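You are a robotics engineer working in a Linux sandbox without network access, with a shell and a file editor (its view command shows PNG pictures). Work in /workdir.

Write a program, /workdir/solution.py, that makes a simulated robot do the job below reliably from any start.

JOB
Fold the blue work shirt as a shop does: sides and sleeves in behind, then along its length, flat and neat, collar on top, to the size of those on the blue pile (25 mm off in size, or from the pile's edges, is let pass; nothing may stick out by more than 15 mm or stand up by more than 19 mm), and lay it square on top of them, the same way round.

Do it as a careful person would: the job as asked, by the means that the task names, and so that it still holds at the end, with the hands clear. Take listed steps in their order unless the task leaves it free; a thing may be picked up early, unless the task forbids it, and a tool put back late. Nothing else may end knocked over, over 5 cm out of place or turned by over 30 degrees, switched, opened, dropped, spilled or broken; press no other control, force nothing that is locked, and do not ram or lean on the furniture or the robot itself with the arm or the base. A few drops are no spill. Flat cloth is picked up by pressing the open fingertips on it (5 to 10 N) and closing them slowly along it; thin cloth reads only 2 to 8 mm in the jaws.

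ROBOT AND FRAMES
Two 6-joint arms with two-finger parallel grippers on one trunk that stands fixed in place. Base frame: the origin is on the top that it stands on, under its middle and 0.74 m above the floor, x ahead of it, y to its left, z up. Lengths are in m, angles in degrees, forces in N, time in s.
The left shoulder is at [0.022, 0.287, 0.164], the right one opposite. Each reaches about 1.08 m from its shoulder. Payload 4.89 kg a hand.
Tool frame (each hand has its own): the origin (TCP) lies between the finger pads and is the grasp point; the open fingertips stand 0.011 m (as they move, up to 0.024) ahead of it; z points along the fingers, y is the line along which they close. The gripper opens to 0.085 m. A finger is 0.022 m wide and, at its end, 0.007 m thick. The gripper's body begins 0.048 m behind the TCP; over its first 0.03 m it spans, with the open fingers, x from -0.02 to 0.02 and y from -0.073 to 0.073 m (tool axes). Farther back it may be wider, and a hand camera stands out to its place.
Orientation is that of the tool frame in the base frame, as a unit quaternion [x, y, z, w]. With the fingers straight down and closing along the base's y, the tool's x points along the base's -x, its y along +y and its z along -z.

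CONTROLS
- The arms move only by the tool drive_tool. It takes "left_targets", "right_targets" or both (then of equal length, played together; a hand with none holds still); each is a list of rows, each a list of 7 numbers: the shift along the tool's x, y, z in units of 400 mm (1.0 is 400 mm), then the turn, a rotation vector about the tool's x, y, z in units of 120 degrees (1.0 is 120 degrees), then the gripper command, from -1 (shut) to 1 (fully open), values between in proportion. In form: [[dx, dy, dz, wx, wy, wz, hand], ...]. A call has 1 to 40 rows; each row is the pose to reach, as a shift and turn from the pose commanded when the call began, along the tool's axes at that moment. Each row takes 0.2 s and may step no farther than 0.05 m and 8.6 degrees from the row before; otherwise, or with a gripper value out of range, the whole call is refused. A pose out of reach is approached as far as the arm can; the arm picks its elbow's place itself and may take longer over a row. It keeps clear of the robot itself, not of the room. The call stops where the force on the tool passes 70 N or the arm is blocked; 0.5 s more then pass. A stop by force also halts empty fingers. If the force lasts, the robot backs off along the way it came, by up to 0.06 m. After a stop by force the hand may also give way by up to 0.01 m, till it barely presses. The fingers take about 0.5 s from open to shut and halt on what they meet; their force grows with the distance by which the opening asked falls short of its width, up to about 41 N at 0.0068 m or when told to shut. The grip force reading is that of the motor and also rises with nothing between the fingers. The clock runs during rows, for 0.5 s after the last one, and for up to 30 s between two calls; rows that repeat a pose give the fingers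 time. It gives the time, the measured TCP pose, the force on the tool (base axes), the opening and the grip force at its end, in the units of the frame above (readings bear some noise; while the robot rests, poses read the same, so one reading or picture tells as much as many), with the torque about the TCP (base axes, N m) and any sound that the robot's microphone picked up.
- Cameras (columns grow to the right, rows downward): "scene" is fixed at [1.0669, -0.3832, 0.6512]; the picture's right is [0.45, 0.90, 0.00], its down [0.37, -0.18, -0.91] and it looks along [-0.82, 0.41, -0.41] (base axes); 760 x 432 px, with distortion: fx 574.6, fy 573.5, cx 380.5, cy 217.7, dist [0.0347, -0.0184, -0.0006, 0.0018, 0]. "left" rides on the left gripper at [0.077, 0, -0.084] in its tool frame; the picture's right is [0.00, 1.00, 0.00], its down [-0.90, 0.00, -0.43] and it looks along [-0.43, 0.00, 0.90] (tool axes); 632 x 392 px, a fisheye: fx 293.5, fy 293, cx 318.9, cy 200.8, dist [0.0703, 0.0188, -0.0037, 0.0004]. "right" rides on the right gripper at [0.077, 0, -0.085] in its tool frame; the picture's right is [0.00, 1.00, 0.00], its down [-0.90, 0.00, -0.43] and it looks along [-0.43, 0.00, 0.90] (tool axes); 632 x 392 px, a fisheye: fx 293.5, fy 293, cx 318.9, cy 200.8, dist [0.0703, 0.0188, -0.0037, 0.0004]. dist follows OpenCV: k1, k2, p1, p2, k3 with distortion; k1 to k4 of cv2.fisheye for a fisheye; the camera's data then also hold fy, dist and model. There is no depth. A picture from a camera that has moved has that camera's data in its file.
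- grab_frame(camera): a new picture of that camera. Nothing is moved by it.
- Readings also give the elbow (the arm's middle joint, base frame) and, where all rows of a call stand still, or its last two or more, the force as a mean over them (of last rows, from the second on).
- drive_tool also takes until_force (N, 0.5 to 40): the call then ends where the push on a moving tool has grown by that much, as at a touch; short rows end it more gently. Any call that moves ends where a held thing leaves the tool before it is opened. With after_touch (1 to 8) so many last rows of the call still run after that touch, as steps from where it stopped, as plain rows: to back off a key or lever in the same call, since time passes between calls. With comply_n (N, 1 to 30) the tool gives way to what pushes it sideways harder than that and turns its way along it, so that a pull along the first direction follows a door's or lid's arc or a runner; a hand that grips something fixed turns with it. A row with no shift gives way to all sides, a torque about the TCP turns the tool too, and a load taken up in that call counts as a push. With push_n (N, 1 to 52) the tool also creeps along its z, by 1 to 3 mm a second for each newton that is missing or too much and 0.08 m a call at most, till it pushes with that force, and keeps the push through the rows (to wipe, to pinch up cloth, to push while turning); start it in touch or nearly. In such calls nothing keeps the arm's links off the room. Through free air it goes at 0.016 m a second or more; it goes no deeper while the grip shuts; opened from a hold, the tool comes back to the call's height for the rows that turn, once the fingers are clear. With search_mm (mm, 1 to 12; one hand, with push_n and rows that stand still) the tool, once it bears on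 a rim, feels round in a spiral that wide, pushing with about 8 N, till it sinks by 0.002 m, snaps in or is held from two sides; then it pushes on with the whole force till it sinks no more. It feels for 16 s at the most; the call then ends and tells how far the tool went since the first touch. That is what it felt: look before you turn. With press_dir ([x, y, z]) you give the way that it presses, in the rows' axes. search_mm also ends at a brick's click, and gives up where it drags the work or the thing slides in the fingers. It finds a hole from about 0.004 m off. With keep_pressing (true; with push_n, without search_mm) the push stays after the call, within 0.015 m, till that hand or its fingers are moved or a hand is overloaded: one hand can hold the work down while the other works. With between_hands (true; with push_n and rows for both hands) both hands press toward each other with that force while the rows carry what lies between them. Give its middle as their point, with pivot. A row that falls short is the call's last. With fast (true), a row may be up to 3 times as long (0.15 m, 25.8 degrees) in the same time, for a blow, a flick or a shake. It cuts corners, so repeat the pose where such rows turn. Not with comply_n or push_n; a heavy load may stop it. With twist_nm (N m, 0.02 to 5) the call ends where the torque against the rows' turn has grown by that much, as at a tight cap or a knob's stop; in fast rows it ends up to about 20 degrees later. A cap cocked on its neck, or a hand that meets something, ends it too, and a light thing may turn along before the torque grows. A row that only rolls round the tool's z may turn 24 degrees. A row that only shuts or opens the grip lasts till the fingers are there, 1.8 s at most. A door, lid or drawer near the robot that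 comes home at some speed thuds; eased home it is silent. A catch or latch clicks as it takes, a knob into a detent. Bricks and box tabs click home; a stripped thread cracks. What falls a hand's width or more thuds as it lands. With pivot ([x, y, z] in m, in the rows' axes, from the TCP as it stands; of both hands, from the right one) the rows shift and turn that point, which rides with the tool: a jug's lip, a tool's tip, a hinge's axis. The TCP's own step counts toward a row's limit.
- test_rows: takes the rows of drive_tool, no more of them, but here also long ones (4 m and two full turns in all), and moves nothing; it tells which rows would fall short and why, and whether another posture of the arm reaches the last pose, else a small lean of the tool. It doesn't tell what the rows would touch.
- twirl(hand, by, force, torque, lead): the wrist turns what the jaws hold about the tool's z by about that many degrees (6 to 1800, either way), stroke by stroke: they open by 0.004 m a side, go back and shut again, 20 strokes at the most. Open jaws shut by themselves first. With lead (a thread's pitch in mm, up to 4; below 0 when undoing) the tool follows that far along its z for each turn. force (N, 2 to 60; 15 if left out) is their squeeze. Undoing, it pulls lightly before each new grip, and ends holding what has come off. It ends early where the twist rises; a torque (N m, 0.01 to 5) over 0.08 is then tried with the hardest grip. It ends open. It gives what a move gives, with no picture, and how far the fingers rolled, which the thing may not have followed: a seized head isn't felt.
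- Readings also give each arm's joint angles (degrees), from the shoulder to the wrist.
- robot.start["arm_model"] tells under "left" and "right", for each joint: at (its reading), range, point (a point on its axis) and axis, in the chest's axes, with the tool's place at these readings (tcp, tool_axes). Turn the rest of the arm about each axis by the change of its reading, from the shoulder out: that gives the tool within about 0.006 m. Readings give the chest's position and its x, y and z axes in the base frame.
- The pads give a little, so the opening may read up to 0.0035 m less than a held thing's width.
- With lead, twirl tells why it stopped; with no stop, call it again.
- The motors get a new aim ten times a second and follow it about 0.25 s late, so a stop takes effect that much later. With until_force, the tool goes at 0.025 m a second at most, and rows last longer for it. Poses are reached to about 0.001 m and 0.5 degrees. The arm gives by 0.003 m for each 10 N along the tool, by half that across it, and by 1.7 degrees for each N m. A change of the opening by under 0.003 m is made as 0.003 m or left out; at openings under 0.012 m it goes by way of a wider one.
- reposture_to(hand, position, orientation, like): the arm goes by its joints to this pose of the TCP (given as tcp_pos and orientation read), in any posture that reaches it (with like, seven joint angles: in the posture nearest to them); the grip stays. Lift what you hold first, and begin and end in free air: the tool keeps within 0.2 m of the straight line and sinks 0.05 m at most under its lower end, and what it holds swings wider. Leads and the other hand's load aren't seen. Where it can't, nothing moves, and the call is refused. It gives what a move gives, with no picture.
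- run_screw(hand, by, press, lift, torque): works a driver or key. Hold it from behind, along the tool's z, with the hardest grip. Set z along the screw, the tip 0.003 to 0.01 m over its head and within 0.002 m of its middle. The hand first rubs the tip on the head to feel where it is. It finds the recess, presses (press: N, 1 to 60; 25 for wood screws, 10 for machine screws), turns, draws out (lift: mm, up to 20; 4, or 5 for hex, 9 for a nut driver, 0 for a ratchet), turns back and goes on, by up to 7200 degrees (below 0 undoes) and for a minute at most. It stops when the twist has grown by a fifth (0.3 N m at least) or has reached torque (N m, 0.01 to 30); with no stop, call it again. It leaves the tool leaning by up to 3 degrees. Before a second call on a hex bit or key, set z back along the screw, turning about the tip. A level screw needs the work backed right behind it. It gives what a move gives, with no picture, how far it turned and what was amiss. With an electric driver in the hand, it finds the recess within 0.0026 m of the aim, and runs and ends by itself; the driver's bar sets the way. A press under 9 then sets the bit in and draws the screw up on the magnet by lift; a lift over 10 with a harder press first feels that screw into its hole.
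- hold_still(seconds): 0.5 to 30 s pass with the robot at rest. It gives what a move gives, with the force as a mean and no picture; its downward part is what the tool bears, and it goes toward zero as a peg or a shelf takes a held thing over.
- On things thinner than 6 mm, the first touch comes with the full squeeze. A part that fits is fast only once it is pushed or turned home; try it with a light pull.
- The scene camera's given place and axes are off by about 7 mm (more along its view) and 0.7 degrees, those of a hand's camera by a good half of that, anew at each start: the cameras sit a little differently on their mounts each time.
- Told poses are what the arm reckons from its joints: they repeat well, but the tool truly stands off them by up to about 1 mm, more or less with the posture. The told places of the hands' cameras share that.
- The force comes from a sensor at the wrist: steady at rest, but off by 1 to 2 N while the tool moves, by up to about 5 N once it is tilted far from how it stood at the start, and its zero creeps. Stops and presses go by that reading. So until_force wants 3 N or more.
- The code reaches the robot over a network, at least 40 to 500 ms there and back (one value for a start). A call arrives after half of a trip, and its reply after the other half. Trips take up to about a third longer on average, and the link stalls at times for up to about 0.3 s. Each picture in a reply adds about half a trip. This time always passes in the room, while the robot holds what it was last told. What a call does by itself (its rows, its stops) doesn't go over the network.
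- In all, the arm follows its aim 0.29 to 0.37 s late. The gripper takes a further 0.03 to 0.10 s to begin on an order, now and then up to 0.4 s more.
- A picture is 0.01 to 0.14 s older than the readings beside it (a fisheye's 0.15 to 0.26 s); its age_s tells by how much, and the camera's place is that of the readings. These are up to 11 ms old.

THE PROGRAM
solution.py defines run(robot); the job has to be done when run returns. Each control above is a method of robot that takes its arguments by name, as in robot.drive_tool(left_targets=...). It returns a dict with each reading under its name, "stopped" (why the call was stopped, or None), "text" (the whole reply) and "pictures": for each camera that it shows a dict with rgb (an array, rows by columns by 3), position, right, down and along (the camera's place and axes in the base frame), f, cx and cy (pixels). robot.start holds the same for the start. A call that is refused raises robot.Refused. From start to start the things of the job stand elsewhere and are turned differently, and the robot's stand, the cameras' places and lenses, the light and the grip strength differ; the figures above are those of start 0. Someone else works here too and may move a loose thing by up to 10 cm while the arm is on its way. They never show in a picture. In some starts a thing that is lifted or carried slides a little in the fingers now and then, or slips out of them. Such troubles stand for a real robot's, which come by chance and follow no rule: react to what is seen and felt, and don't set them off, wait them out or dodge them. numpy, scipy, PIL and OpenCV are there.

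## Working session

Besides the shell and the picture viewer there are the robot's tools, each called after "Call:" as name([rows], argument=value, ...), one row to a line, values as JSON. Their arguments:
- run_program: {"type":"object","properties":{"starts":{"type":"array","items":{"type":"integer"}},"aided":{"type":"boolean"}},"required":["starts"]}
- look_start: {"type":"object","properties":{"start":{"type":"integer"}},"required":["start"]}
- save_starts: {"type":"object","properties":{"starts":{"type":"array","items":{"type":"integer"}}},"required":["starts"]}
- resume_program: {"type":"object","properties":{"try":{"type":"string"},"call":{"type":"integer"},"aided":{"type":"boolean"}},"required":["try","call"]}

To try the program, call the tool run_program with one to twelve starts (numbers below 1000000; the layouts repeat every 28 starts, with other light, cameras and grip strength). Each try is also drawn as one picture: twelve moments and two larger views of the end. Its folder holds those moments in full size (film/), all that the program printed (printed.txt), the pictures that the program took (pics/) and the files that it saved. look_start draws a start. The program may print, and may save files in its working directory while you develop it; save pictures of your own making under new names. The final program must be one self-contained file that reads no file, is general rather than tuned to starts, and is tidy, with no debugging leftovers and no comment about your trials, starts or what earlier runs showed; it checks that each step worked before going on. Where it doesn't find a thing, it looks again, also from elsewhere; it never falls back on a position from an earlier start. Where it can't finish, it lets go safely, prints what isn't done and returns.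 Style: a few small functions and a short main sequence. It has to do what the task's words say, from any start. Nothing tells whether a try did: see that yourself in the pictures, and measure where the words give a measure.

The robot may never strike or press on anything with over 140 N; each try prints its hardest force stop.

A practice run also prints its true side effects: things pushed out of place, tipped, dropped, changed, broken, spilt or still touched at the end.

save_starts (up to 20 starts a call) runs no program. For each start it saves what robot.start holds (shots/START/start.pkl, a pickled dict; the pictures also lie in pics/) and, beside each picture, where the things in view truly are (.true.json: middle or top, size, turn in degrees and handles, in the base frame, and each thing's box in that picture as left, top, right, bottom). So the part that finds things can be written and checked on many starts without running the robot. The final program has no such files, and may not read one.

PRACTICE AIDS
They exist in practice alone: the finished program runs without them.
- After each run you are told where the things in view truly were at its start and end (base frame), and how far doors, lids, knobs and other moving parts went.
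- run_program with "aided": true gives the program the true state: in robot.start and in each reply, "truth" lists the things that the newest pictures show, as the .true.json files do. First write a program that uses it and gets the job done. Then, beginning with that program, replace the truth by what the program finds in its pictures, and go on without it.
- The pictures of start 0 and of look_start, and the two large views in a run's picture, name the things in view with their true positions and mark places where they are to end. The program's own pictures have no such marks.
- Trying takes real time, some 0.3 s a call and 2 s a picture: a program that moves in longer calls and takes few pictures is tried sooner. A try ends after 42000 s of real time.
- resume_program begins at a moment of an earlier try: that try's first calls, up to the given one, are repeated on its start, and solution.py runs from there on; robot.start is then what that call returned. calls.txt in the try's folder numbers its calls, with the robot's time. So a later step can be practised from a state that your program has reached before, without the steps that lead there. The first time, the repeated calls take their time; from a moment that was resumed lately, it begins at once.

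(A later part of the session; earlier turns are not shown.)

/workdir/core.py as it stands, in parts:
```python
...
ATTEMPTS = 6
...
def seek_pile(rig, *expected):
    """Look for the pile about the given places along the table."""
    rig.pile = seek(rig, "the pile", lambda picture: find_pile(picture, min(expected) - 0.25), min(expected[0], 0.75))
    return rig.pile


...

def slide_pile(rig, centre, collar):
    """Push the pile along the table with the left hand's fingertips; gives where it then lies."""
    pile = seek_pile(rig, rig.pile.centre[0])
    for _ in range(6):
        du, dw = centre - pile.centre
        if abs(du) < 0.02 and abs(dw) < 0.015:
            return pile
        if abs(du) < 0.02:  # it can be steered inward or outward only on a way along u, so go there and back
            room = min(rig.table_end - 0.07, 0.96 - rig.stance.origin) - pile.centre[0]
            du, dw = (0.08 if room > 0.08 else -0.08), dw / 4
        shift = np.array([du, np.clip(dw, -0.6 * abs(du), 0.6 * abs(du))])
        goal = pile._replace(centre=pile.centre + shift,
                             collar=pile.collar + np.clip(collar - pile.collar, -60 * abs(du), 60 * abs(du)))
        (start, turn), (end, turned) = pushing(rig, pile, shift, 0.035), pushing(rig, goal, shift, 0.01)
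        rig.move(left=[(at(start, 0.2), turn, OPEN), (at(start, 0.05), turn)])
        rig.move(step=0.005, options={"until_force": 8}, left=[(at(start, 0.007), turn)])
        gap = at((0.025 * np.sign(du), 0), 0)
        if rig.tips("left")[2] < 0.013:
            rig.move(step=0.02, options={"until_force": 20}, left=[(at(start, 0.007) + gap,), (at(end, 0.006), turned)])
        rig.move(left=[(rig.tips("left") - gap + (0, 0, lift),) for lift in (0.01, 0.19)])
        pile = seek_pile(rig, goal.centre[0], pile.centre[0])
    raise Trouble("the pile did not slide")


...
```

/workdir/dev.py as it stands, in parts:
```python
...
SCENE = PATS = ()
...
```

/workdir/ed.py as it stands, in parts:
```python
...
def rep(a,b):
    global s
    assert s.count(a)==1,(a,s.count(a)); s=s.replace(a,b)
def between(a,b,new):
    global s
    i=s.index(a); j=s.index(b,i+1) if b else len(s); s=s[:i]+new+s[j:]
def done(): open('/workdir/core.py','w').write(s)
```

```bash
cd /workdir && cat dev.py x3.py lanes.py mk.sh
```

```text
# ---- development wrapper
import os, sys, time, pickle, inspect, traceback
T0 = time.time()
def log(*a):
    with open('log.txt', 'a') as f: print(*a, file=f)
def chain():
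    return 'packet' if any(f.function == 'packet' for f in inspect.stack(0)) else '>'.join(f.function for f in inspect.stack(0)[::-1] if f.frame.f_globals is globals() and f.function not in
                    ('run', 'move', 'play', 'chain', 'call', 'look', 'fold', 'save', 'find_flat', 'spied', '<lambda>', '<listcomp>', '<dictcomp>'))
class Spy:
    def __init__(s, robot):
        s.r, s.start, s.Refused, s.n, s.k, s.last = robot, robot.start, robot.Refused, 0, 0, robot.start
    def save(s, r, cam, where):
        d = dict(r['pictures'][cam]); d['truth'] = r.get('truth'); d['frame'] = (RIG[0].angle, RIG[0].origin); d['where'] = where
        d['read'] = {k: v for k, v in s.last.items() if k not in ('pictures', 'arm_model', 'truth')}
        d['rgb'] = cv2.imencode('.png', np.asarray(d['rgb']))[1]
        pickle.dump(d, open(f"{s.n:03d}_{where.split('>')[0]}_{cam}.pkl", 'wb'))
        for t in r.get('truth') or []:
            if t['name'] == 'blue work shirt':
                log('      truth', np.round(RIG[0].local(t['own_corners'] + [t['neck']]), 3).tolist(), 'top', t['top_z'], *(['corners', np.round(RIG[0].local(t['corners']), 3).tolist()] if where == 'packet' else []))
    def __getattr__(s, name):
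        def call(**kw):
            r = getattr(s.r, name)(**kw); s.n += 1; where = chain(); g = RIG[0]
            if name == 'grab_frame':
                log(s.n, 'look', kw['camera'], where, 'left_tcp_pos' in r); s.save(r, kw['camera'], where); return r
            s.last = r
            log(s.n, where, 't', r['time_s'], 'wall %.0f' % (time.time() - T0), *[
                f"| {h[0]} {np.round(g.local(r[h + '_tcp_pos']), 3).tolist()} w{r[h + '_gripper_width']} F{np.round(g.into.apply(r[h + '_wrist_force']), 1).tolist()}"
                for h in HANDS], r['stopped'] or '', *[l for l in r['text'].split('\n') if any(k in l for k in ('reach', 'short', 'sound', 'heard'))])
            if any(where.endswith(k) for k in SCENE):
                q = s.r.grab_frame(camera='scene'); s.n += 1; s.save(q, 'scene', where)
            return r
        return call
RIG = []
_init = Rig.__init__
def _new_init(self, robot):
    RIG[:] = [self]; _init(self, robot)
Rig.__init__ = _new_init
def _spy(f):
    def spied(*a, **k):
        out = f(*a, **k)
        with np.printoptions(precision=3, suppress=True, threshold=12): log('   ', f.__name__, out)
        return out
    return spied
for _n in [n for n in list(globals()) if n.startswith('find_') or n in ('take_tip', 'hang', 'feel_top') or n.startswith('judge')]:
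    globals()[_n] = _spy(globals()[_n])
_fop, _pat, _ff = lay_on_pile, pat_flat, find_flat
def shot(rig, note):
    log('  --', note); q = rig.robot.r.grab_frame(camera='scene'); rig.robot.n += 1; rig.robot.save(q, 'scene', 'packet')
def stereo(rig, c):
    for du in (-0.07, 0.07):
        rig.move(rest=2, left=[(at(c + (du, -0.0), 0.34), fingers(-90, -15), OPEN)]); rig.look('left')
def packet(rig, pile, top, phase):
    if phase == 0: return stereo(rig, pile.centre)
    stereo(rig, pile.centre)
    if EXTRA:
        for k, (along, across) in enumerate(EXTRA):
            p = offset(pile.centre, pile.collar, along, across)
            rig.move(step=[0.049, 0.025, 0.049, 0.049, 0.049], left=[(at(p, top + 0.07), fingers(pile.collar - 90), 0.05), (at(p, top + 0.012),), (), (), (at(p, top + 0.07),)])
            shot(rig, f'extra pat {along} {across}')
        stereo(rig, pile.centre)
    if rig.stance is SQUARE: return
    u = min(pile.centre[0] - 0.3, 0.2)
    rig.move(rest=1, right=[((u, pile.centre[1], 0.2), fingers(0, 60), OPEN), ((u, pile.centre[1], 0.095),)]); rig.look('right')
    rig.move(right=[(rig.tips('right') + (-0.03, 0, 0.08),), rest_pose('right')])
def pat_flat(rig, pile, top):
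    if FAIL_OVER: return
    packet(rig, pile, top, 0); _pat(rig, pile, top)
    try: packet(rig, pile, top, 1)
    except Trouble as e: log('hook', e)
EXTRA = ()
def find_flat(picture, pile):
    global FORCE_FLIP, HEM_CORNER
    keep = HEM_CORNER
    if FORCE_FLIP: FORCE_FLIP -= 1; HEM_CORNER = [(0, 0), (0.1, 0), (0, 0.0001)]
    out = _ff(picture, pile); HEM_CORNER = keep
    return out
FORCE_FLIP = FAIL_FLAT = STOP_STRIP = FAIL_STRIP = FAIL_PACKET = FAIL_OVER = 0
_tf, _fl = take_fold_line, fold_length
def take_fold_line(rig, pile):
    global FAIL_FLAT
    if FAIL_FLAT: FAIL_FLAT -= 1; raise Trouble('forced')
    return _tf(rig, pile)
_fo = find_overhang
def find_overhang(*a):
    global FAIL_OVER
    out = _fo(*a)
    if FAIL_OVER: FAIL_OVER = 0; return 0.05
    return out
def lay_on_pile(*a):
    global FAIL_PACKET
    if FAIL_PACKET: FAIL_PACKET = 0; raise Trouble('forced')
    return _fop(*a)
def fold_length(*a):
    global FAIL_STRIP
    if FAIL_STRIP: FAIL_STRIP = 0; raise Trouble('forced')
    if STOP_STRIP: raise KeyError('stop')
    return _fl(*a)
_run = run
SCENE = PATS = ()
SIDEVIEW = True
def run(robot):
    start = int(os.getcwd().split('start')[-1])
    globals().update(COMMON); globals().update(LANES.get(start, {})); log('lane', start, COMMON, LANES.get(start))
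    spy = Spy(robot)
    try:
        _run(spy)
    except Exception:
        log(traceback.format_exc())
    log('end')

def _run(robot):
    rig = Rig(robot); survey(rig)
    home = seek_pile(rig, 0.6 - rig.stance.origin, 0.45)
    parking = np.array([min(0.955, rig.table_end - 0.066), lane(rig, home.centre[1])]); log('parking', parking)
    pile = slide_pile(rig, parking, 90)
    if rig.stance is SQUARE: slide_pile(rig, parking - (0.085, 0), 90); slide_pile(rig, parking, 90)
    slide_pile(rig, home.centre, home.collar)
COMMON = dict(SCENE=())
LANES = {}
COMMON = dict(SCENE=(), ATTEMPTS=2)
SC = ('lay_diagonal>follow', 'carry>follow', 'fold_length>follow', 'lay_on_pile>follow', 'release')
LANES = {
    285: dict(SCENE=SC), 292: dict(SCENE=SC),
    294: dict(FAIL_OVER=1),
    295: dict(FAIL_PACKET=1),
    296: dict(FAIL_STRIP=1),
}
#!/bin/bash
cat core.py dev.py lanes.py > solution.py; python -c "import solution"
```

```bash
cd /workdir && ls runs | tail -8; for d in runs/030*; do echo == $d; grep -v "^      truth" $d/log.txt | grep -E "find_pile|parking|Trouble|stopped|force|table_end" | cut -c1-220; done; cat ed.py
```

```text
029_start33
029_start5
030_start12
030_start33
030_start40
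030_start5
030_start61
030_start89
== runs/030_start12
    find_table_end 1.3980000000000015
    find_pile Slab(centre=array([1.071, 0.252]), collar=np.float64(90.0), width=0.282, length=0.369, ragged=0)
parking [0.955      0.18354108]
    find_pile Slab(centre=array([1.071, 0.252]), collar=np.float64(90.0), width=0.282, length=0.369, ragged=0)
    find_pile Slab(centre=array([0.95 , 0.201]), collar=np.float64(92.5), width=0.282, length=0.369, ragged=0)
    find_pile Slab(centre=array([1.032, 0.204]), collar=np.float64(90.0), width=0.282, length=0.369, ragged=0)
    find_pile Slab(centre=array([0.953, 0.183]), collar=np.float64(92.0), width=0.282, length=0.369, ragged=0)
    find_pile Slab(centre=array([0.954, 0.183]), collar=np.float64(90.5), width=0.282, length=0.369, ragged=0)
    find_pile Slab(centre=array([0.869, 0.183]), collar=np.float64(92.5), width=0.282, length=0.369, ragged=0)
    find_pile Slab(centre=array([0.869, 0.18 ]), collar=np.float64(92.5), width=0.282, length=0.369, ragged=0)
    find_pile Slab(centre=array([0.954, 0.189]), collar=np.float64(90.0), width=0.282, length=0.369, ragged=0)
    find_pile Slab(centre=array([0.954, 0.189]), collar=np.float64(90.5), width=0.282, length=0.369, ragged=0)
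    find_pile Slab(centre=array([1.069, 0.24 ]), collar=np.float64(91.0), width=0.282, length=0.369, ragged=0)
== runs/030_start33
    find_table_end 1.3980000000000015
    find_pile Slab(centre=array([1.071, 0.234]), collar=np.float64(89.5), width=0.282, length=0.369, ragged=0)
parking [0.955     0.1363418]
    find_pile Slab(centre=array([1.073, 0.233]), collar=np.float64(89.0), width=0.282, length=0.369, ragged=0)
    find_pile Slab(centre=array([0.948, 0.171]), collar=np.float64(90.0), width=0.282, length=0.369, ragged=0)
    find_pile Slab(centre=array([1.016, 0.161]), collar=np.float64(89.0), width=0.282, length=0.369, ragged=0)
    find_pile Slab(centre=array([0.948, 0.141]), collar=np.float64(90.0), width=0.282, length=0.369, ragged=0)
    find_pile Slab(centre=array([0.948, 0.141]), collar=np.float64(90.0), width=0.282, length=0.369, ragged=0)
    find_pile Slab(centre=array([0.861, 0.138]), collar=np.float64(90.0), width=0.282, length=0.369, ragged=0)
    find_pile Slab(centre=array([0.864, 0.138]), collar=np.float64(90.0), width=0.282, length=0.369, ragged=0)
    find_pile Slab(centre=array([0.946, 0.134]), collar=np.float64(87.5), width=0.282, length=0.369, ragged=0)
    find_pile Slab(centre=array([0.946, 0.134]), collar=np.float64(87.5), width=0.282, length=0.369, ragged=0)
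    find_pile Slab(centre=array([1.066, 0.185]), collar=np.float64(87.5), width=0.282, length=0.369, ragged=0)
    find_pile Slab(centre=array([1.066, 0.185]), collar=np.float64(87.5), width=0.282, length=0.369, ragged=0)
    find_pile Slab(centre=array([1.064, 0.182]), collar=np.float64(89.0), width=0.282, length=0.369, ragged=0)
    find_pile Slab(centre=array([1.136, 0.191]), collar=np.float64(89.0), width=0.282, length=0.369, ragged=0)
    find_pile Slab(centre=array([1.062, 0.222]), collar=np.float64(90.0), width=0.282, length=0.369, ragged=0)
== runs/030_start40
    find_table_end 1.3980000000000015
    find_pile Slab(centre=array([1.066, 0.252]), collar=np.float64(91.0), width=0.282, length=0.369, ragged=0)
parking [0.955      0.18697466]
    find_pile Slab(centre=array([1.064, 0.252]), collar=np.float64(92.0), width=0.282, length=0.369, ragged=0)
    find_pile Slab(centre=array([0.941, 0.201]), collar=np.float64(93.0), width=0.282, length=0.369, ragged=0)
    find_pile Slab(centre=array([0.944, 0.201]), collar=np.float64(93.0), width=0.282, length=0.369, ragged=0)
    find_pile Slab(centre=array([0.857, 0.183]), collar=np.float64(93.0), width=0.282, length=0.369, ragged=0)
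    find_pile Slab(centre=array([0.86 , 0.183]), collar=np.float64(92.5), width=0.282, length=0.369, ragged=0)
    find_pile Slab(centre=array([0.948, 0.189]), collar=np.float64(90.0), width=0.282, length=0.369, ragged=0)
    find_pile Slab(centre=array([0.948, 0.186]), collar=np.float64(90.0), width=0.282, length=0.369, ragged=0)
    find_pile Slab(centre=array([1.059, 0.231]), collar=np.float64(90.5), width=0.282, length=0.369, ragged=0)
    find_pile Slab(centre=array([1.131, 0.237]), collar=np.float64(90.5), width=0.282, length=0.369, ragged=0)
    find_pile Slab(centre=array([1.055, 0.246]), collar=np.float64(92.5), width=0.282, length=0.369, ragged=0)
== runs/030_start5
    find_table_end 1.3980000000000015
    find_pile Slab(centre=array([1.082, 0.236]), collar=np.float64(88.0), width=0.282, length=0.369, ragged=0)
parking [0.955      0.14178779]
    find_pile Slab(centre=array([1.082, 0.236]), collar=np.float64(88.0), width=0.282, length=0.369, ragged=0)
    find_pile Slab(centre=array([0.953, 0.173]), collar=np.float64(89.0), width=0.282, length=0.369, ragged=0)
    find_pile Slab(centre=array([1.028, 0.161]), collar=np.float64(88.0), width=0.282, length=0.369, ragged=0)
    find_pile Slab(centre=array([0.954, 0.147]), collar=np.float64(89.5), width=0.282, length=0.369, ragged=0)
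    find_pile Slab(centre=array([0.954, 0.147]), collar=np.float64(89.5), width=0.282, length=0.369, ragged=0)
    find_pile Slab(centre=array([0.866, 0.146]), collar=np.float64(89.0), width=0.282, length=0.369, ragged=0)
    find_pile Slab(centre=array([0.867, 0.144]), collar=np.float64(89.5), width=0.282, length=0.369, ragged=0)
    find_pile Slab(centre=array([0.956, 0.143]), collar=np.float64(89.0), width=0.282, length=0.369, ragged=0)
    find_pile Slab(centre=array([0.956, 0.14 ]), collar=np.float64(89.0), width=0.282, length=0.369, ragged=0)
    find_pile Slab(centre=array([1.084, 0.2  ]), collar=np.float64(86.5), width=0.282, length=0.369, ragged=0)
    find_pile Slab(centre=array([1.084, 0.2  ]), collar=np.float64(86.5), width=0.282, length=0.369, ragged=0)
    find_pile Slab(centre=array([1.084, 0.2  ]), collar=np.float64(86.5), width=0.282, length=0.369, ragged=0)
    find_pile Slab(centre=array([1.084, 0.2  ]), collar=np.float64(87.0), width=0.282, length=0.369, ragged=0)
    find_pile Slab(centre=array([1.084, 0.2  ]), collar=np.float64(86.5), width=0.282, length=0.369, ragged=0)
    find_pile Slab(centre=array([1.084, 0.2  ]), collar=np.float64(86.5), width=0.282, length=0.369, ragged=0)
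    raise Trouble("the pile did not slide")
<run_path>.Trouble: the pile did not slide
== runs/030_start61
    find_table_end 1.3980000000000015
    find_pile Slab(centre=array([1.076, 0.236]), collar=np.float64(88.0), width=0.282, length=0.369, ragged=0)
parking [0.955      0.14058088]
    find_pile Slab(centre=array([1.074, 0.237]), collar=np.float64(89.5), width=0.282, length=0.369, ragged=0)
    find_pile Slab(centre=array([0.95, 0.17]), collar=np.float64(89.0), width=0.282, length=0.369, ragged=0)
    find_pile Slab(centre=array([1.022, 0.161]), collar=np.float64(89.0), width=0.282, length=0.369, ragged=0)
    find_pile Slab(centre=array([0.947, 0.146]), collar=np.float64(89.0), width=0.282, length=0.369, ragged=0)
    find_pile Slab(centre=array([0.947, 0.143]), collar=np.float64(89.0), width=0.282, length=0.369, ragged=0)
    find_pile Slab(centre=array([0.861, 0.144]), collar=np.float64(89.5), width=0.282, length=0.369, ragged=0)
    find_pile Slab(centre=array([0.863, 0.143]), collar=np.float64(89.0), width=0.282, length=0.369, ragged=0)
    find_pile Slab(centre=array([0.95 , 0.137]), collar=np.float64(89.0), width=0.282, length=0.369, ragged=0)
    find_pile Slab(centre=array([0.95 , 0.137]), collar=np.float64(89.0), width=0.282, length=0.369, ragged=0)
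    find_pile Slab(centre=array([1.069, 0.188]), collar=np.float64(87.5), width=0.282, length=0.369, ragged=0)
    find_pile Slab(centre=array([1.069, 0.191]), collar=np.float64(87.5), width=0.282, length=0.369, ragged=0)
    find_pile Slab(centre=array([1.069, 0.188]), collar=np.float64(87.5), width=0.282, length=0.369, ragged=0)
    find_pile Slab(centre=array([1.069, 0.188]), collar=np.float64(87.5), width=0.282, length=0.369, ragged=0)
    find_pile Slab(centre=array([1.069, 0.188]), collar=np.float64(87.5), width=0.282, length=0.369, ragged=0)
    find_pile Slab(centre=array([1.069, 0.188]), collar=np.float64(87.5), width=0.282, length=0.369, ragged=0)
    raise Trouble("the pile did not slide")
<run_path>.Trouble: the pile did not slide
== runs/030_start89
    find_table_end 1.3980000000000015
    find_pile Slab(centre=array([1.065, 0.237]), collar=np.float64(90.0), width=0.282, length=0.369, ragged=0)
parking [0.955      0.13257778]
    find_pile Slab(centre=array([1.065, 0.237]), collar=np.float64(90.0), width=0.282, length=0.369, ragged=0)
12 _run>slide_pile t 21.0 wall 19 | l [1.242, 0.319, 0.022] w0.0852 F[0.3, 0.6, 0.8] | r [0.05, 0.08, 0.361] w0.0852 F[0.7, -0.5, 0.1] stopped in row 9 (left hand): the force on the tool changed by as much as was asked; 
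13 _run>slide_pile t 25.9 wall 27 | l [1.165, 0.289, 0.024] w0.0856 F[0.5, 0.4, 0.5] | r [0.05, 0.08, 0.361] w0.0852 F[0.6, -0.5, 0.4] stopped in row 7 (left hand): the force on the tool changed by as much as was asked; 
    find_pile Slab(centre=array([0.996, 0.213]), collar=np.float64(90.0), width=0.282, length=0.369, ragged=0)
    find_pile Slab(centre=array([0.943, 0.17 ]), collar=np.float64(87.5), width=0.282, length=0.369, ragged=0)
    find_pile Slab(centre=array([1.003, 0.158]), collar=np.float64(87.5), width=0.282, length=0.369, ragged=0)
    find_pile Slab(centre=array([0.938, 0.14 ]), collar=np.float64(88.0), width=0.282, length=0.369, ragged=0)
    find_pile Slab(centre=array([0.94, 0.14]), collar=np.float64(87.5), width=0.282, length=0.369, ragged=0)
    find_pile Slab(centre=array([0.857, 0.146]), collar=np.float64(89.0), width=0.282, length=0.369, ragged=0)
    find_pile Slab(centre=array([0.857, 0.146]), collar=np.float64(89.0), width=0.282, length=0.369, ragged=0)
    find_pile Slab(centre=array([0.946, 0.125]), collar=np.float64(87.5), width=0.282, length=0.369, ragged=0)
    find_pile Slab(centre=array([0.946, 0.125]), collar=np.float64(87.5), width=0.282, length=0.369, ragged=0)
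    find_pile Slab(centre=array([1.055, 0.173]), collar=np.float64(89.0), width=0.282, length=0.369, ragged=0)
    find_pile Slab(centre=array([1.123, 0.188]), collar=np.float64(87.0), width=0.282, length=0.369, ragged=0)
    find_pile Slab(centre=array([1.056, 0.216]), collar=np.float64(90.0), width=0.282, length=0.369, ragged=0)
72 _run>slide_pile t 189.4 wall 375 | l [0.871, 0.206, 0.021] w0.0852 F[1.0, 0.3, 1.2] | r [0.05, 0.08, 0.361] w0.0852 F[-0.0, -0.3, 0.5] stopped in row 9 (left hand): the force on the tool changed by as much as was aske
    find_pile Slab(centre=array([1.056, 0.216]), collar=np.float64(90.0), width=0.282, length=0.369, ragged=0)
78 _run>slide_pile t 203.9 wall 412 | l [0.873, 0.205, 0.021] w0.0852 F[1.5, 0.6, -0.6] | r [0.05, 0.08, 0.361] w0.0852 F[-0.0, -0.3, 0.2] stopped in row 9 (left hand): the force on the tool changed by as much as was ask
    find_pile Slab(centre=array([1.056, 0.216]), collar=np.float64(90.0), width=0.282, length=0.369, ragged=0)
84 _run>slide_pile t 218.4 wall 449 | l [0.872, 0.206, 0.021] w0.0852 F[1.3, 0.7, 1.3] | r [0.05, 0.08, 0.361] w0.0852 F[-0.0, -0.3, -0.1] stopped in row 9 (left hand): the force on the tool changed by as much as was ask
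    find_pile Slab(centre=array([1.056, 0.216]), collar=np.float64(90.0), width=0.282, length=0.369, ragged=0)
    raise Trouble("the pile did not slide")
<run_path>.Trouble: the pile did not slide
s=open('/workdir/core.py').read()
def rep(a,b):
    global s
    assert s.count(a)==1,(a,s.count(a)); s=s.replace(a,b)
def between(a,b,new):
    global s
    i=s.index(a); j=s.index(b,i+1) if b else len(s); s=s[:i]+new+s[j:]
def done(): open('/workdir/core.py','w').write(s)
```

```bash
cd /workdir && grep -v "^      truth" runs/030_start5/log.txt | sed -n '75,125p' | cut -c1-200; echo; grep -v "^      truth" runs/030_start33/log.txt | sed -n '75,125p' | cut -c1-200; cat runs/030_start5/printed.txt | tail
```

```text
59 _run>slide_pile t 145.5 wall 222 | l [0.9, 0.193, 0.023] w0.0853 F[1.3, 0.2, 1.6] | r [0.05, 0.081, 0.362] w0.0853 F[0.2, 0.4, 0.6]  left hand out of reach, approached as far as the arm can: row 9 
60 _run>slide_pile t 147.2 wall 223 | l [0.874, 0.192, 0.213] w0.0853 F[1.3, 0.6, 1.2] | r [0.05, 0.081, 0.362] w0.0853 F[0.2, 0.2, 0.5] 
61 _run>slide_pile>seek_pile>seek t 150.6 wall 226 | l [0.749, 0.137, 0.55] w0.0853 F[0.8, 0.5, -1.3] | r [0.05, 0.081, 0.362] w0.0853 F[0.2, 0.4, 0.4] 
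62 look left _run>slide_pile>seek_pile>seek False
    find_pile Slab(centre=array([1.084, 0.2  ]), collar=np.float64(86.5), width=0.282, length=0.369, ragged=0)
63 _run>slide_pile t 155.2 wall 230 | l [0.9, 0.193, 0.058] w0.0853 F[1.3, 0.3, 1.4] | r [0.05, 0.081, 0.362] w0.0853 F[0.2, 0.7, 0.7] 
64 _run>slide_pile t 157.6 wall 232 | l [0.9, 0.193, 0.024] w0.0853 F[1.1, -0.0, 1.6] | r [0.05, 0.081, 0.362] w0.0853 F[0.1, 0.6, 0.4]  left hand out of reach, approached as far as the arm can: row 8
65 _run>slide_pile t 159.5 wall 233 | l [0.874, 0.193, 0.214] w0.0853 F[1.5, 0.3, 1.0] | r [0.05, 0.081, 0.362] w0.0853 F[0.2, 0.3, 0.1] 
66 _run>slide_pile>seek_pile>seek t 162.8 wall 235 | l [0.749, 0.139, 0.549] w0.0853 F[0.7, 0.9, 0.0] | r [0.05, 0.081, 0.362] w0.0853 F[0.2, 0.3, 0.5] 
67 look left _run>slide_pile>seek_pile>seek False
    find_pile Slab(centre=array([1.084, 0.2  ]), collar=np.float64(87.0), width=0.282, length=0.369, ragged=0)
68 _run>slide_pile t 167.4 wall 239 | l [0.899, 0.193, 0.059] w0.0853 F[1.5, 0.4, 2.2] | r [0.05, 0.081, 0.362] w0.0853 F[0.1, -0.0, 0.6] 
69 _run>slide_pile t 169.3 wall 240 | l [0.899, 0.193, 0.038] w0.0853 F[0.8, 0.1, 2.5] | r [0.05, 0.081, 0.362] w0.0853 F[0.0, 0.3, 0.4]  left hand out of reach, approached as far as the arm can: row 
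70 _run>slide_pile t 171.1 wall 242 | l [0.874, 0.194, 0.228] w0.0853 F[1.1, -0.0, 1.5] | r [0.05, 0.081, 0.362] w0.0853 F[0.1, 0.3, 0.5] 
71 _run>slide_pile>seek_pile>seek t 174.5 wall 244 | l [0.751, 0.139, 0.551] w0.0853 F[0.2, 1.0, -0.9] | r [0.05, 0.081, 0.362] w0.0853 F[-0.1, 0.5, 0.9] 
72 look left _run>slide_pile>seek_pile>seek False
    find_pile Slab(centre=array([1.084, 0.2  ]), collar=np.float64(86.5), width=0.282, length=0.369, ragged=0)
73 _run>slide_pile t 179.0 wall 248 | l [0.901, 0.194, 0.058] w0.0853 F[1.4, 0.1, 1.4] | r [0.05, 0.081, 0.362] w0.0853 F[0.2, 0.7, 0.5] 
74 _run>slide_pile t 181.3 wall 249 | l [0.901, 0.194, 0.025] w0.0853 F[1.0, -0.2, 2.2] | r [0.05, 0.081, 0.362] w0.0853 F[-0.1, 0.6, 0.3]  left hand out of reach, approached as far as the arm can: ro
75 _run>slide_pile t 183.1 wall 250 | l [0.875, 0.195, 0.215] w0.0853 F[0.9, 0.1, 1.0] | r [0.05, 0.081, 0.362] w0.0853 F[0.3, 0.6, 0.7] 
76 _run>slide_pile>seek_pile>seek t 186.4 wall 253 | l [0.75, 0.139, 0.55] w0.0853 F[0.0, 0.2, -1.1] | r [0.05, 0.081, 0.362] w0.0853 F[0.2, 0.5, 0.6] 
77 look left _run>slide_pile>seek_pile>seek False
    find_pile Slab(centre=array([1.084, 0.2  ]), collar=np.float64(86.5), width=0.282, length=0.369, ragged=0)
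Traceback (most recent call last):
  File "solution.py", line 962, in run
    _run(spy)
    ~~~~^^^^^
  File "solution.py", line 973, in _run
    slide_pile(rig, home.centre, home.collar)
    ~~~~~~~~~~^^^^^^^^^^^^^^^^^^^^^^^^^^^^^^^
  File "solution.py", line 553, in slide_pile
    raise Trouble("the pile did not slide")
<run_path>.Trouble: the pile did not slide

end

59 _run>slide_pile t 162.1 wall 233 | l [0.884, 0.172, 0.036] w0.0852 F[-2.3, 1.1, 0.6] | r [0.05, 0.079, 0.361] w0.0852 F[-0.4, 0.5, -0.2]  left hand out of reach, approached as far as the arm can: r
60 _run>slide_pile t 164.1 wall 235 | l [0.858, 0.172, 0.226] w0.0852 F[-2.1, 1.1, -0.4] | r [0.05, 0.079, 0.361] w0.0852 F[-0.6, 0.7, -0.2] 
61 _run>slide_pile>seek_pile>seek t 168.0 wall 237 | l [0.748, 0.132, 0.55] w0.0852 F[-0.3, 0.5, -1.4] | r [0.05, 0.079, 0.361] w0.0852 F[-0.4, 0.7, -0.2] 
62 look left _run>slide_pile>seek_pile>seek False
    find_pile Slab(centre=array([1.064, 0.182]), collar=np.float64(89.0), width=0.282, length=0.369, ragged=0)
63 _run>slide_pile t 173.2 wall 242 | l [0.883, 0.163, 0.06] w0.0852 F[-1.7, 0.9, -0.1] | r [0.05, 0.079, 0.361] w0.0852 F[-0.4, 0.6, -0.1] 
64 _run>slide_pile t 176.0 wall 244 | l [0.883, 0.163, 0.017] w0.0852 F[-1.2, 0.6, 0.2] | r [0.05, 0.079, 0.361] w0.0852 F[-0.6, 0.6, -0.2] 
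65 _run>slide_pile t 181.4 wall 250 | l [0.991, 0.174, 0.018] w0.0852 F[-2.2, -0.2, -0.6] | r [0.05, 0.079, 0.361] w0.0852 F[-0.4, 0.6, -0.2] 
66 _run>slide_pile t 183.5 wall 252 | l [0.966, 0.174, 0.206] w0.0852 F[-1.0, -0.1, -1.0] | r [0.05, 0.079, 0.361] w0.0852 F[-0.6, 0.5, -0.2] 
67 _run>slide_pile>seek_pile>seek t 187.1 wall 254 | l [0.749, 0.131, 0.548] w0.0852 F[0.0, -0.2, -1.3] | r [0.05, 0.079, 0.361] w0.0852 F[-0.3, 0.5, -0.4] 
68 look left _run>slide_pile>seek_pile>seek False
    find_pile Slab(centre=array([1.136, 0.191]), collar=np.float64(89.0), width=0.282, length=0.369, ragged=0)
69 _run>slide_pile t 192.9 wall 259 | l [1.31, 0.104, 0.059] w0.0852 F[0.9, -0.2, -0.3] | r [0.05, 0.079, 0.361] w0.0852 F[-0.4, 0.6, -0.2] 
70 _run>slide_pile t 195.7 wall 261 | l [1.31, 0.103, 0.016] w0.0852 F[0.5, 0.7, 0.3] | r [0.05, 0.079, 0.361] w0.0852 F[-0.6, 0.7, 0.0] 
71 _run>slide_pile t 200.8 wall 268 | l [1.223, 0.144, 0.017] w0.0852 F[2.2, -0.7, -0.4] | r [0.05, 0.079, 0.361] w0.0852 F[-0.2, 0.6, 0.0] 
72 _run>slide_pile t 202.9 wall 270 | l [1.246, 0.144, 0.207] w0.0852 F[0.3, -0.3, -0.6] | r [0.05, 0.079, 0.361] w0.0852 F[-0.3, 0.6, -0.2] 
73 _run>slide_pile>seek_pile>seek t 206.9 wall 272 | l [0.747, 0.129, 0.548] w0.0852 F[-0.6, -0.4, -1.1] | r [0.05, 0.079, 0.361] w0.0852 F[-0.6, 0.5, -0.1] 
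74 look left _run>slide_pile>seek_pile>seek False
    find_pile Slab(centre=array([1.062, 0.222]), collar=np.float64(90.0), width=0.282, length=0.369, ragged=0)
end
```

```bash
cd /workdir && cp core.py core_v8.py && python - <<'E'
from ed import *
between('def slide_pile(', '        shift = np.array([du, np.clip', '''def slide_pile(rig, centre, collar, slack=0.015):
    """Push the pile along the table with the left hand's fingertips; gives where it then lies.

    It can be steered inward or outward only on its way along u; where that way is too short, it goes farther and back.
    """
    pile = seek_pile(rig, rig.pile.centre[0])
    room = min(rig.table_end - 0.07, 0.96 - rig.stance.origin) - centre[0]
    for _ in range(6):
        du, dw = centre - pile.centre
        if abs(du) < 0.02 and abs(dw) < slack:
            return pile
        if du > -0.02 and abs(dw) > max(du / 2, slack) and room > 0.08:
            du, dw = du + 0.08, max(dw, dw / 4)
        elif abs(du) < 0.02:
            du, dw = -0.08, dw / 4
''')
rep('slide_pile(rig, home.centre, home.collar)', 'slide_pile(rig, home.centre, home.collar, slack=0.025)')
done()
E
sed -i 's/slide_pile(rig, home.centre, home.collar)/slide_pile(rig, home.centre, home.collar, 0.025)/' x3.py; cat core.py dev.py x3.py > solution.py; python -c "import solution"; awk 'length>120' core.py
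```

```text
(no output)
```

Call:
run_program(starts=[5,33,61,89,12,40], aided=true)

```text
start 5: the program ran to its end; ended at 147 s after 58 calls; force stops 0; side effects: none; picture: runs/031_start5/film.png
truly, at the start (base frame, m): blue work shirt middle [0.217, 0.201, 0.045], its own corners (two of the hem, then the upper outer ends) [[0.213, 0.189, 0.055], [0.303, 0.193, 0.002], [0.236, 0.181, 0.001], [0.243, 0.324, 0.001]], the middle of its top edge [0.23, 0.237, 0.004], 13% lying open; folded blue work shirt middle [0.259, 0.667, 0.029], turned 89.0 degrees; folded blue work shirt middle [0.254, 0.677, 0.009], turned 87.0 degrees
truly, at the end (base frame, m): blue work shirt middle [0.217, 0.2, 0.045], its own corners (two of the hem, then the upper outer ends) [[0.213, 0.189, 0.055], [0.303, 0.193, 0.002], [0.236, 0.181, 0.001], [0.242, 0.317, 0.001]], the middle of its top edge [0.23, 0.237, 0.004], 13% lying open

start 33: the program ran to its end; ended at 165 s after 58 calls; force stops 0; side effects: none; picture: runs/031_start33/film.png
truly, at the start (base frame, m): blue work shirt middle [0.217, 0.201, 0.045], its own corners (two of the hem, then the upper outer ends) [[0.213, 0.189, 0.055], [0.303, 0.193, 0.002], [0.236, 0.181, 0.001], [0.243, 0.324, 0.001]], the middle of its top edge [0.23, 0.237, 0.004], 13% lying open; folded blue work shirt middle [0.259, 0.667, 0.029], turned 89.0 degrees; folded blue work shirt middle [0.254, 0.677, 0.009], turned 87.0 degrees
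truly, at the end (base frame, m): blue work shirt middle [0.234, 0.235, 0.039], its own corners (two of the hem, then the upper outer ends) [[0.247, 0.23, 0.048], [0.313, 0.259, 0.001], [0.236, 0.183, 0.001], [0.234, 0.338, 0.001]], the middle of its top edge [0.23, 0.239, 0.003], 15% lying open

start 61: the program ran to its end; ended at 148 s after 58 calls; force stops 0; side effects: none; picture: runs/031_start61/film.png
truly, at the start (base frame, m): blue work shirt middle [0.217, 0.201, 0.045], its own corners (two of the hem, then the upper outer ends) [[0.213, 0.189, 0.055], [0.303, 0.193, 0.002], [0.236, 0.182, 0.001], [0.243, 0.324, 0.001]], the middle of its top edge [0.23, 0.237, 0.004], 13% lying open; folded blue work shirt middle [0.259, 0.667, 0.029], turned 89.0 degrees; folded blue work shirt middle [0.253, 0.677, 0.009], turned 87.0 degrees
truly, at the end (base frame, m): blue work shirt middle [0.219, 0.204, 0.043], its own corners (two of the hem, then the upper outer ends) [[0.215, 0.191, 0.055], [0.303, 0.194, 0.001], [0.236, 0.182, 0.001], [0.243, 0.32, 0.001]], the middle of its top edge [0.23, 0.237, 0.004], 13% lying open

start 89: the program ran to its end; ended at 153 s after 58 calls; force stops 0; side effects: none; picture: runs/031_start89/film.png
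truly, at the start (base frame, m): blue work shirt middle [0.217, 0.201, 0.045], its own corners (two of the hem, then the upper outer ends) [[0.213, 0.189, 0.055], [0.303, 0.193, 0.002], [0.236, 0.181, 0.001], [0.243, 0.324, 0.001]], the middle of its top edge [0.23, 0.237, 0.004], 13% lying open; folded blue work shirt middle [0.259, 0.667, 0.029], turned 89.0 degrees; folded blue work shirt middle [0.254, 0.677, 0.009], turned 87.0 degrees
truly, at the end (base frame, m): blue work shirt middle [0.229, 0.228, 0.04], its own corners (two of the hem, then the upper outer ends) [[0.242, 0.228, 0.053], [0.309, 0.244, 0.001], [0.236, 0.183, 0.001], [0.236, 0.335, 0.002]], the middle of its top edge [0.23, 0.238, 0.004], 15% lying open

start 12: the program ran to its end; ended at 146 s after 58 calls; force stops 0; side effects: none; picture: runs/031_start12/film.png
truly, at the start (base frame, m): blue work shirt middle [0.286, 0.141, 0.045], its own corners (two of the hem, then the upper outer ends) [[0.286, 0.13, 0.055], [0.371, 0.16, 0.001], [0.31, 0.129, 0.001], [0.275, 0.267, 0.001]], the middle of its top edge [0.287, 0.18, 0.004], 13% lying open; folded blue work shirt middle [0.291, 0.659, 0.029], turned 91.0 degrees; folded blue work shirt middle [0.284, 0.666, 0.009], turned 89.0 degrees
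truly, at the end (base frame, m): blue work shirt middle [0.286, 0.141, 0.045], its own corners (two of the hem, then the upper outer ends) [[0.286, 0.129, 0.055], [0.371, 0.16, 0.002], [0.31, 0.129, 0.001], [0.275, 0.267, 0.001]], the middle of its top edge [0.287, 0.18, 0.004], 13% lying open

start 40: the program ran to its end; ended at 109 s after 46 calls; force stops 0; side effects: none; picture: runs/031_start40/film.png
truly, at the start (base frame, m): blue work shirt middle [0.286, 0.141, 0.045], its own corners (two of the hem, then the upper outer ends) [[0.286, 0.13, 0.055], [0.371, 0.16, 0.001], [0.31, 0.129, 0.001], [0.275, 0.267, 0.001]], the middle of its top edge [0.287, 0.18, 0.004], 13% lying open; folded blue work shirt middle [0.291, 0.659, 0.029], turned 91.0 degrees; folded blue work shirt middle [0.284, 0.666, 0.009], turned 89.0 degrees
truly, at the end (base frame, m): blue work shirt middle [0.286, 0.141, 0.045], its own corners (two of the hem, then the upper outer ends) [[0.286, 0.13, 0.055], [0.371, 0.16, 0.002], [0.31, 0.129, 0.001], [0.275, 0.267, 0.001]], the middle of its top edge [0.287, 0.18, 0.004], 13% lying open
```

```bash
cd /workdir && for d in runs/031*; do echo == $d; grep -v "^      truth" $d/log.txt | grep -E "find_pile|parking|Trouble|stopped|force|reach" | tail -5| cut -c1-200; done; cp core.py core_v8.py; python mock.py 5 12 6 15 2>&1 | tail -30
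```

```text
== runs/031_start12
    find_pile Slab(centre=array([0.869, 0.18 ]), collar=np.float64(92.5), width=0.282, length=0.369, ragged=0)
    find_pile Slab(centre=array([0.957, 0.192]), collar=np.float64(90.0), width=0.282, length=0.369, ragged=0)
    find_pile Slab(centre=array([0.954, 0.189]), collar=np.float64(90.5), width=0.282, length=0.369, ragged=0)
    find_pile Slab(centre=array([1.149, 0.243]), collar=np.float64(90.0), width=0.282, length=0.369, ragged=0)
    find_pile Slab(centre=array([1.067, 0.246]), collar=np.float64(92.5), width=0.282, length=0.369, ragged=0)
== runs/031_start33
    find_pile Slab(centre=array([0.86 , 0.143]), collar=np.float64(89.0), width=0.282, length=0.369, ragged=0)
    find_pile Slab(centre=array([0.949, 0.128]), collar=np.float64(86.5), width=0.282, length=0.369, ragged=0)
    find_pile Slab(centre=array([0.948, 0.131]), collar=np.float64(86.0), width=0.282, length=0.369, ragged=0)
    find_pile Slab(centre=array([1.145, 0.203]), collar=np.float64(88.0), width=0.282, length=0.369, ragged=0)
    find_pile Slab(centre=array([1.062, 0.231]), collar=np.float64(90.0), width=0.282, length=0.369, ragged=0)
== runs/031_start40
    find_pile Slab(centre=array([0.857, 0.186]), collar=np.float64(93.0), width=0.282, length=0.369, ragged=0)
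    find_pile Slab(centre=array([0.948, 0.192]), collar=np.float64(90.0), width=0.282, length=0.369, ragged=0)
    find_pile Slab(centre=array([0.948, 0.189]), collar=np.float64(90.0), width=0.282, length=0.369, ragged=0)
    find_pile Slab(centre=array([1.14 , 0.243]), collar=np.float64(90.0), width=0.282, length=0.369, ragged=0)
    find_pile Slab(centre=array([1.057, 0.252]), collar=np.float64(91.5), width=0.282, length=0.369, ragged=0)
== runs/031_start5
    find_pile Slab(centre=array([0.87 , 0.144]), collar=np.float64(89.5), width=0.282, length=0.369, ragged=0)
    find_pile Slab(centre=array([0.956, 0.137]), collar=np.float64(89.0), width=0.282, length=0.369, ragged=0)
    find_pile Slab(centre=array([0.956, 0.137]), collar=np.float64(89.0), width=0.282, length=0.369, ragged=0)
    find_pile Slab(centre=array([1.165, 0.215]), collar=np.float64(86.5), width=0.282, length=0.369, ragged=0)
    find_pile Slab(centre=array([1.082, 0.233]), collar=np.float64(88.0), width=0.282, length=0.369, ragged=0)
== runs/031_start61
    find_pile Slab(centre=array([0.864, 0.144]), collar=np.float64(89.5), width=0.282, length=0.369, ragged=0)
    find_pile Slab(centre=array([0.95 , 0.137]), collar=np.float64(88.0), width=0.282, length=0.369, ragged=0)
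    find_pile Slab(centre=array([0.95 , 0.134]), collar=np.float64(88.0), width=0.282, length=0.369, ragged=0)
    find_pile Slab(centre=array([1.151, 0.206]), collar=np.float64(89.0), width=0.282, length=0.369, ragged=0)
    find_pile Slab(centre=array([1.071, 0.231]), collar=np.float64(90.0), width=0.282, length=0.369, ragged=0)
== runs/031_start89
    find_pile Slab(centre=array([0.861, 0.141]), collar=np.float64(90.0), width=0.282, length=0.369, ragged=0)
    find_pile Slab(centre=array([0.946, 0.125]), collar=np.float64(87.5), width=0.282, length=0.369, ragged=0)
    find_pile Slab(centre=array([0.945, 0.125]), collar=np.float64(86.0), width=0.282, length=0.369, ragged=0)
    find_pile Slab(centre=array([1.131, 0.204]), collar=np.float64(90.0), width=0.282, length=0.369, ragged=0)
    find_pile Slab(centre=array([1.05 , 0.228]), collar=np.float64(90.0), width=0.282, length=0.369, ragged=0)
NEAR slide_pile:555>call:110 {'own left upper-w2': (0.016, 7)} of 7
NEAR fold:819>spread:679>take_diagonal:653>pick_up:591>call:110 {'arms ujoint-fingers': (0.016, 5)} of 5
NEAR fold:819>spread:679>take_diagonal:653>pick_up:595>call:110 {'arms ujoint-fingers': (0.016, 1)} of 4
NEAR fold:819>spread:686>lay_out:693>carry:490>follow:479>call:110 {'own right ujoint-fingers': (0.01, 21)} of 23
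NEAR fold:819>spread:686>lay_out:694>release:469>call:110 {'own right ujoint-fingers': (0.016, 3)} of 23
start 5 calls 96 time 312 {'survey>call': 5, 'survey>seek': 2, 'seek_pile>seek': 2, 'slide_pile>seek_pile': 25, 'slide_pile>call': 70, 'fold>spread': 68, 'fold>take_fold_line': 7, 'fold>fold_sides': 18, 'fold>seek_folded': 5, 'fold>fold_length': 20, 'fold>turn_packet': 14, 'stack>slide_pile': 21, 'stack>feel_top': 8, 'stack>lay_on_pile': 23, 'stack>pat_flat': 20, 'stack>seek': 3}
start 12 calls 86 time 283 {'survey>call': 6, 'survey>seek': 2, 'seek_pile>seek': 2, 'slide_pile>seek_pile': 18, 'slide_pile>call': 48, 'fold>spread': 68, 'fold>take_fold_line': 7, 'fold>fold_sides': 18, 'fold>seek_folded': 5, 'fold>fold_length': 20, 'fold>turn_packet': 14, 'stack>slide_pile': 21, 'stack>feel_top': 8, 'stack>lay_on_pile': 23, 'stack>pat_flat': 20, 'stack>seek': 3}
NEAR fold:819>spread:686>lay_out:693>carry:490>follow:479>call:110 {'pole right': (0.015, 21)} of 22
NEAR fold:819>spread:686>lay_out:694>release:469>call:110 {'pole right': (0.018, 3)} of 21
NEAR fold:821>fold_length:735>follow:479>call:110 {'pole left': (0.016, 35)} of 36
NEAR fold:821>fold_length:736>release:469>call:110 {'pole left': (0.018, 1)} of 21
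start 6 calls 74 time 241 {'survey>call': 4, 'survey>seek': 2, 'seek_pile>seek': 1, 'slide_pile>seek_pile': 9, 'slide_pile>call': 23, 'fold>spread': 64, 'fold>take_fold_line': 7, 'fold>fold_sides': 18, 'fold>seek_folded': 5, 'fold>fold_length': 19, 'fold>turn_packet': 14, 'stack>slide_pile': 20, 'stack>feel_top': 8, 'stack>lay_on_pile': 23, 'stack>pat_flat': 20, 'stack>seek': 3}
start 15 calls 74 time 242 {'survey>call': 4, 'survey>seek': 2, 'seek_pile>seek': 1, 'slide_pile>seek_pile': 9, 'slide_pile>call': 23, 'fold>spread': 65, 'fold>take_fold_line': 7, 'fold>fold_sides': 19, 'fold>seek_folded': 5, 'fold>fold_length': 19, 'fold>turn_packet': 14, 'stack>slide_pile': 20, 'stack>feel_top': 8, 'stack>lay_on_pile': 23, 'stack>pat_flat': 20, 'stack>seek': 3}
```

```bash
cd /workdir && cat > lanes.py <<'E'
COMMON = dict(SCENE=(), ATTEMPTS=3)
SC = ('lay_diagonal>follow', 'carry>follow', 'fold_length>follow', 'lay_on_pile>follow', 'release')
LANES = {
    313: dict(SCENE=SC), 341: dict(SCENE=SC),
    322: dict(FAIL_OVER=1),
}
E
./mk.sh
```

```text
(no output)
```

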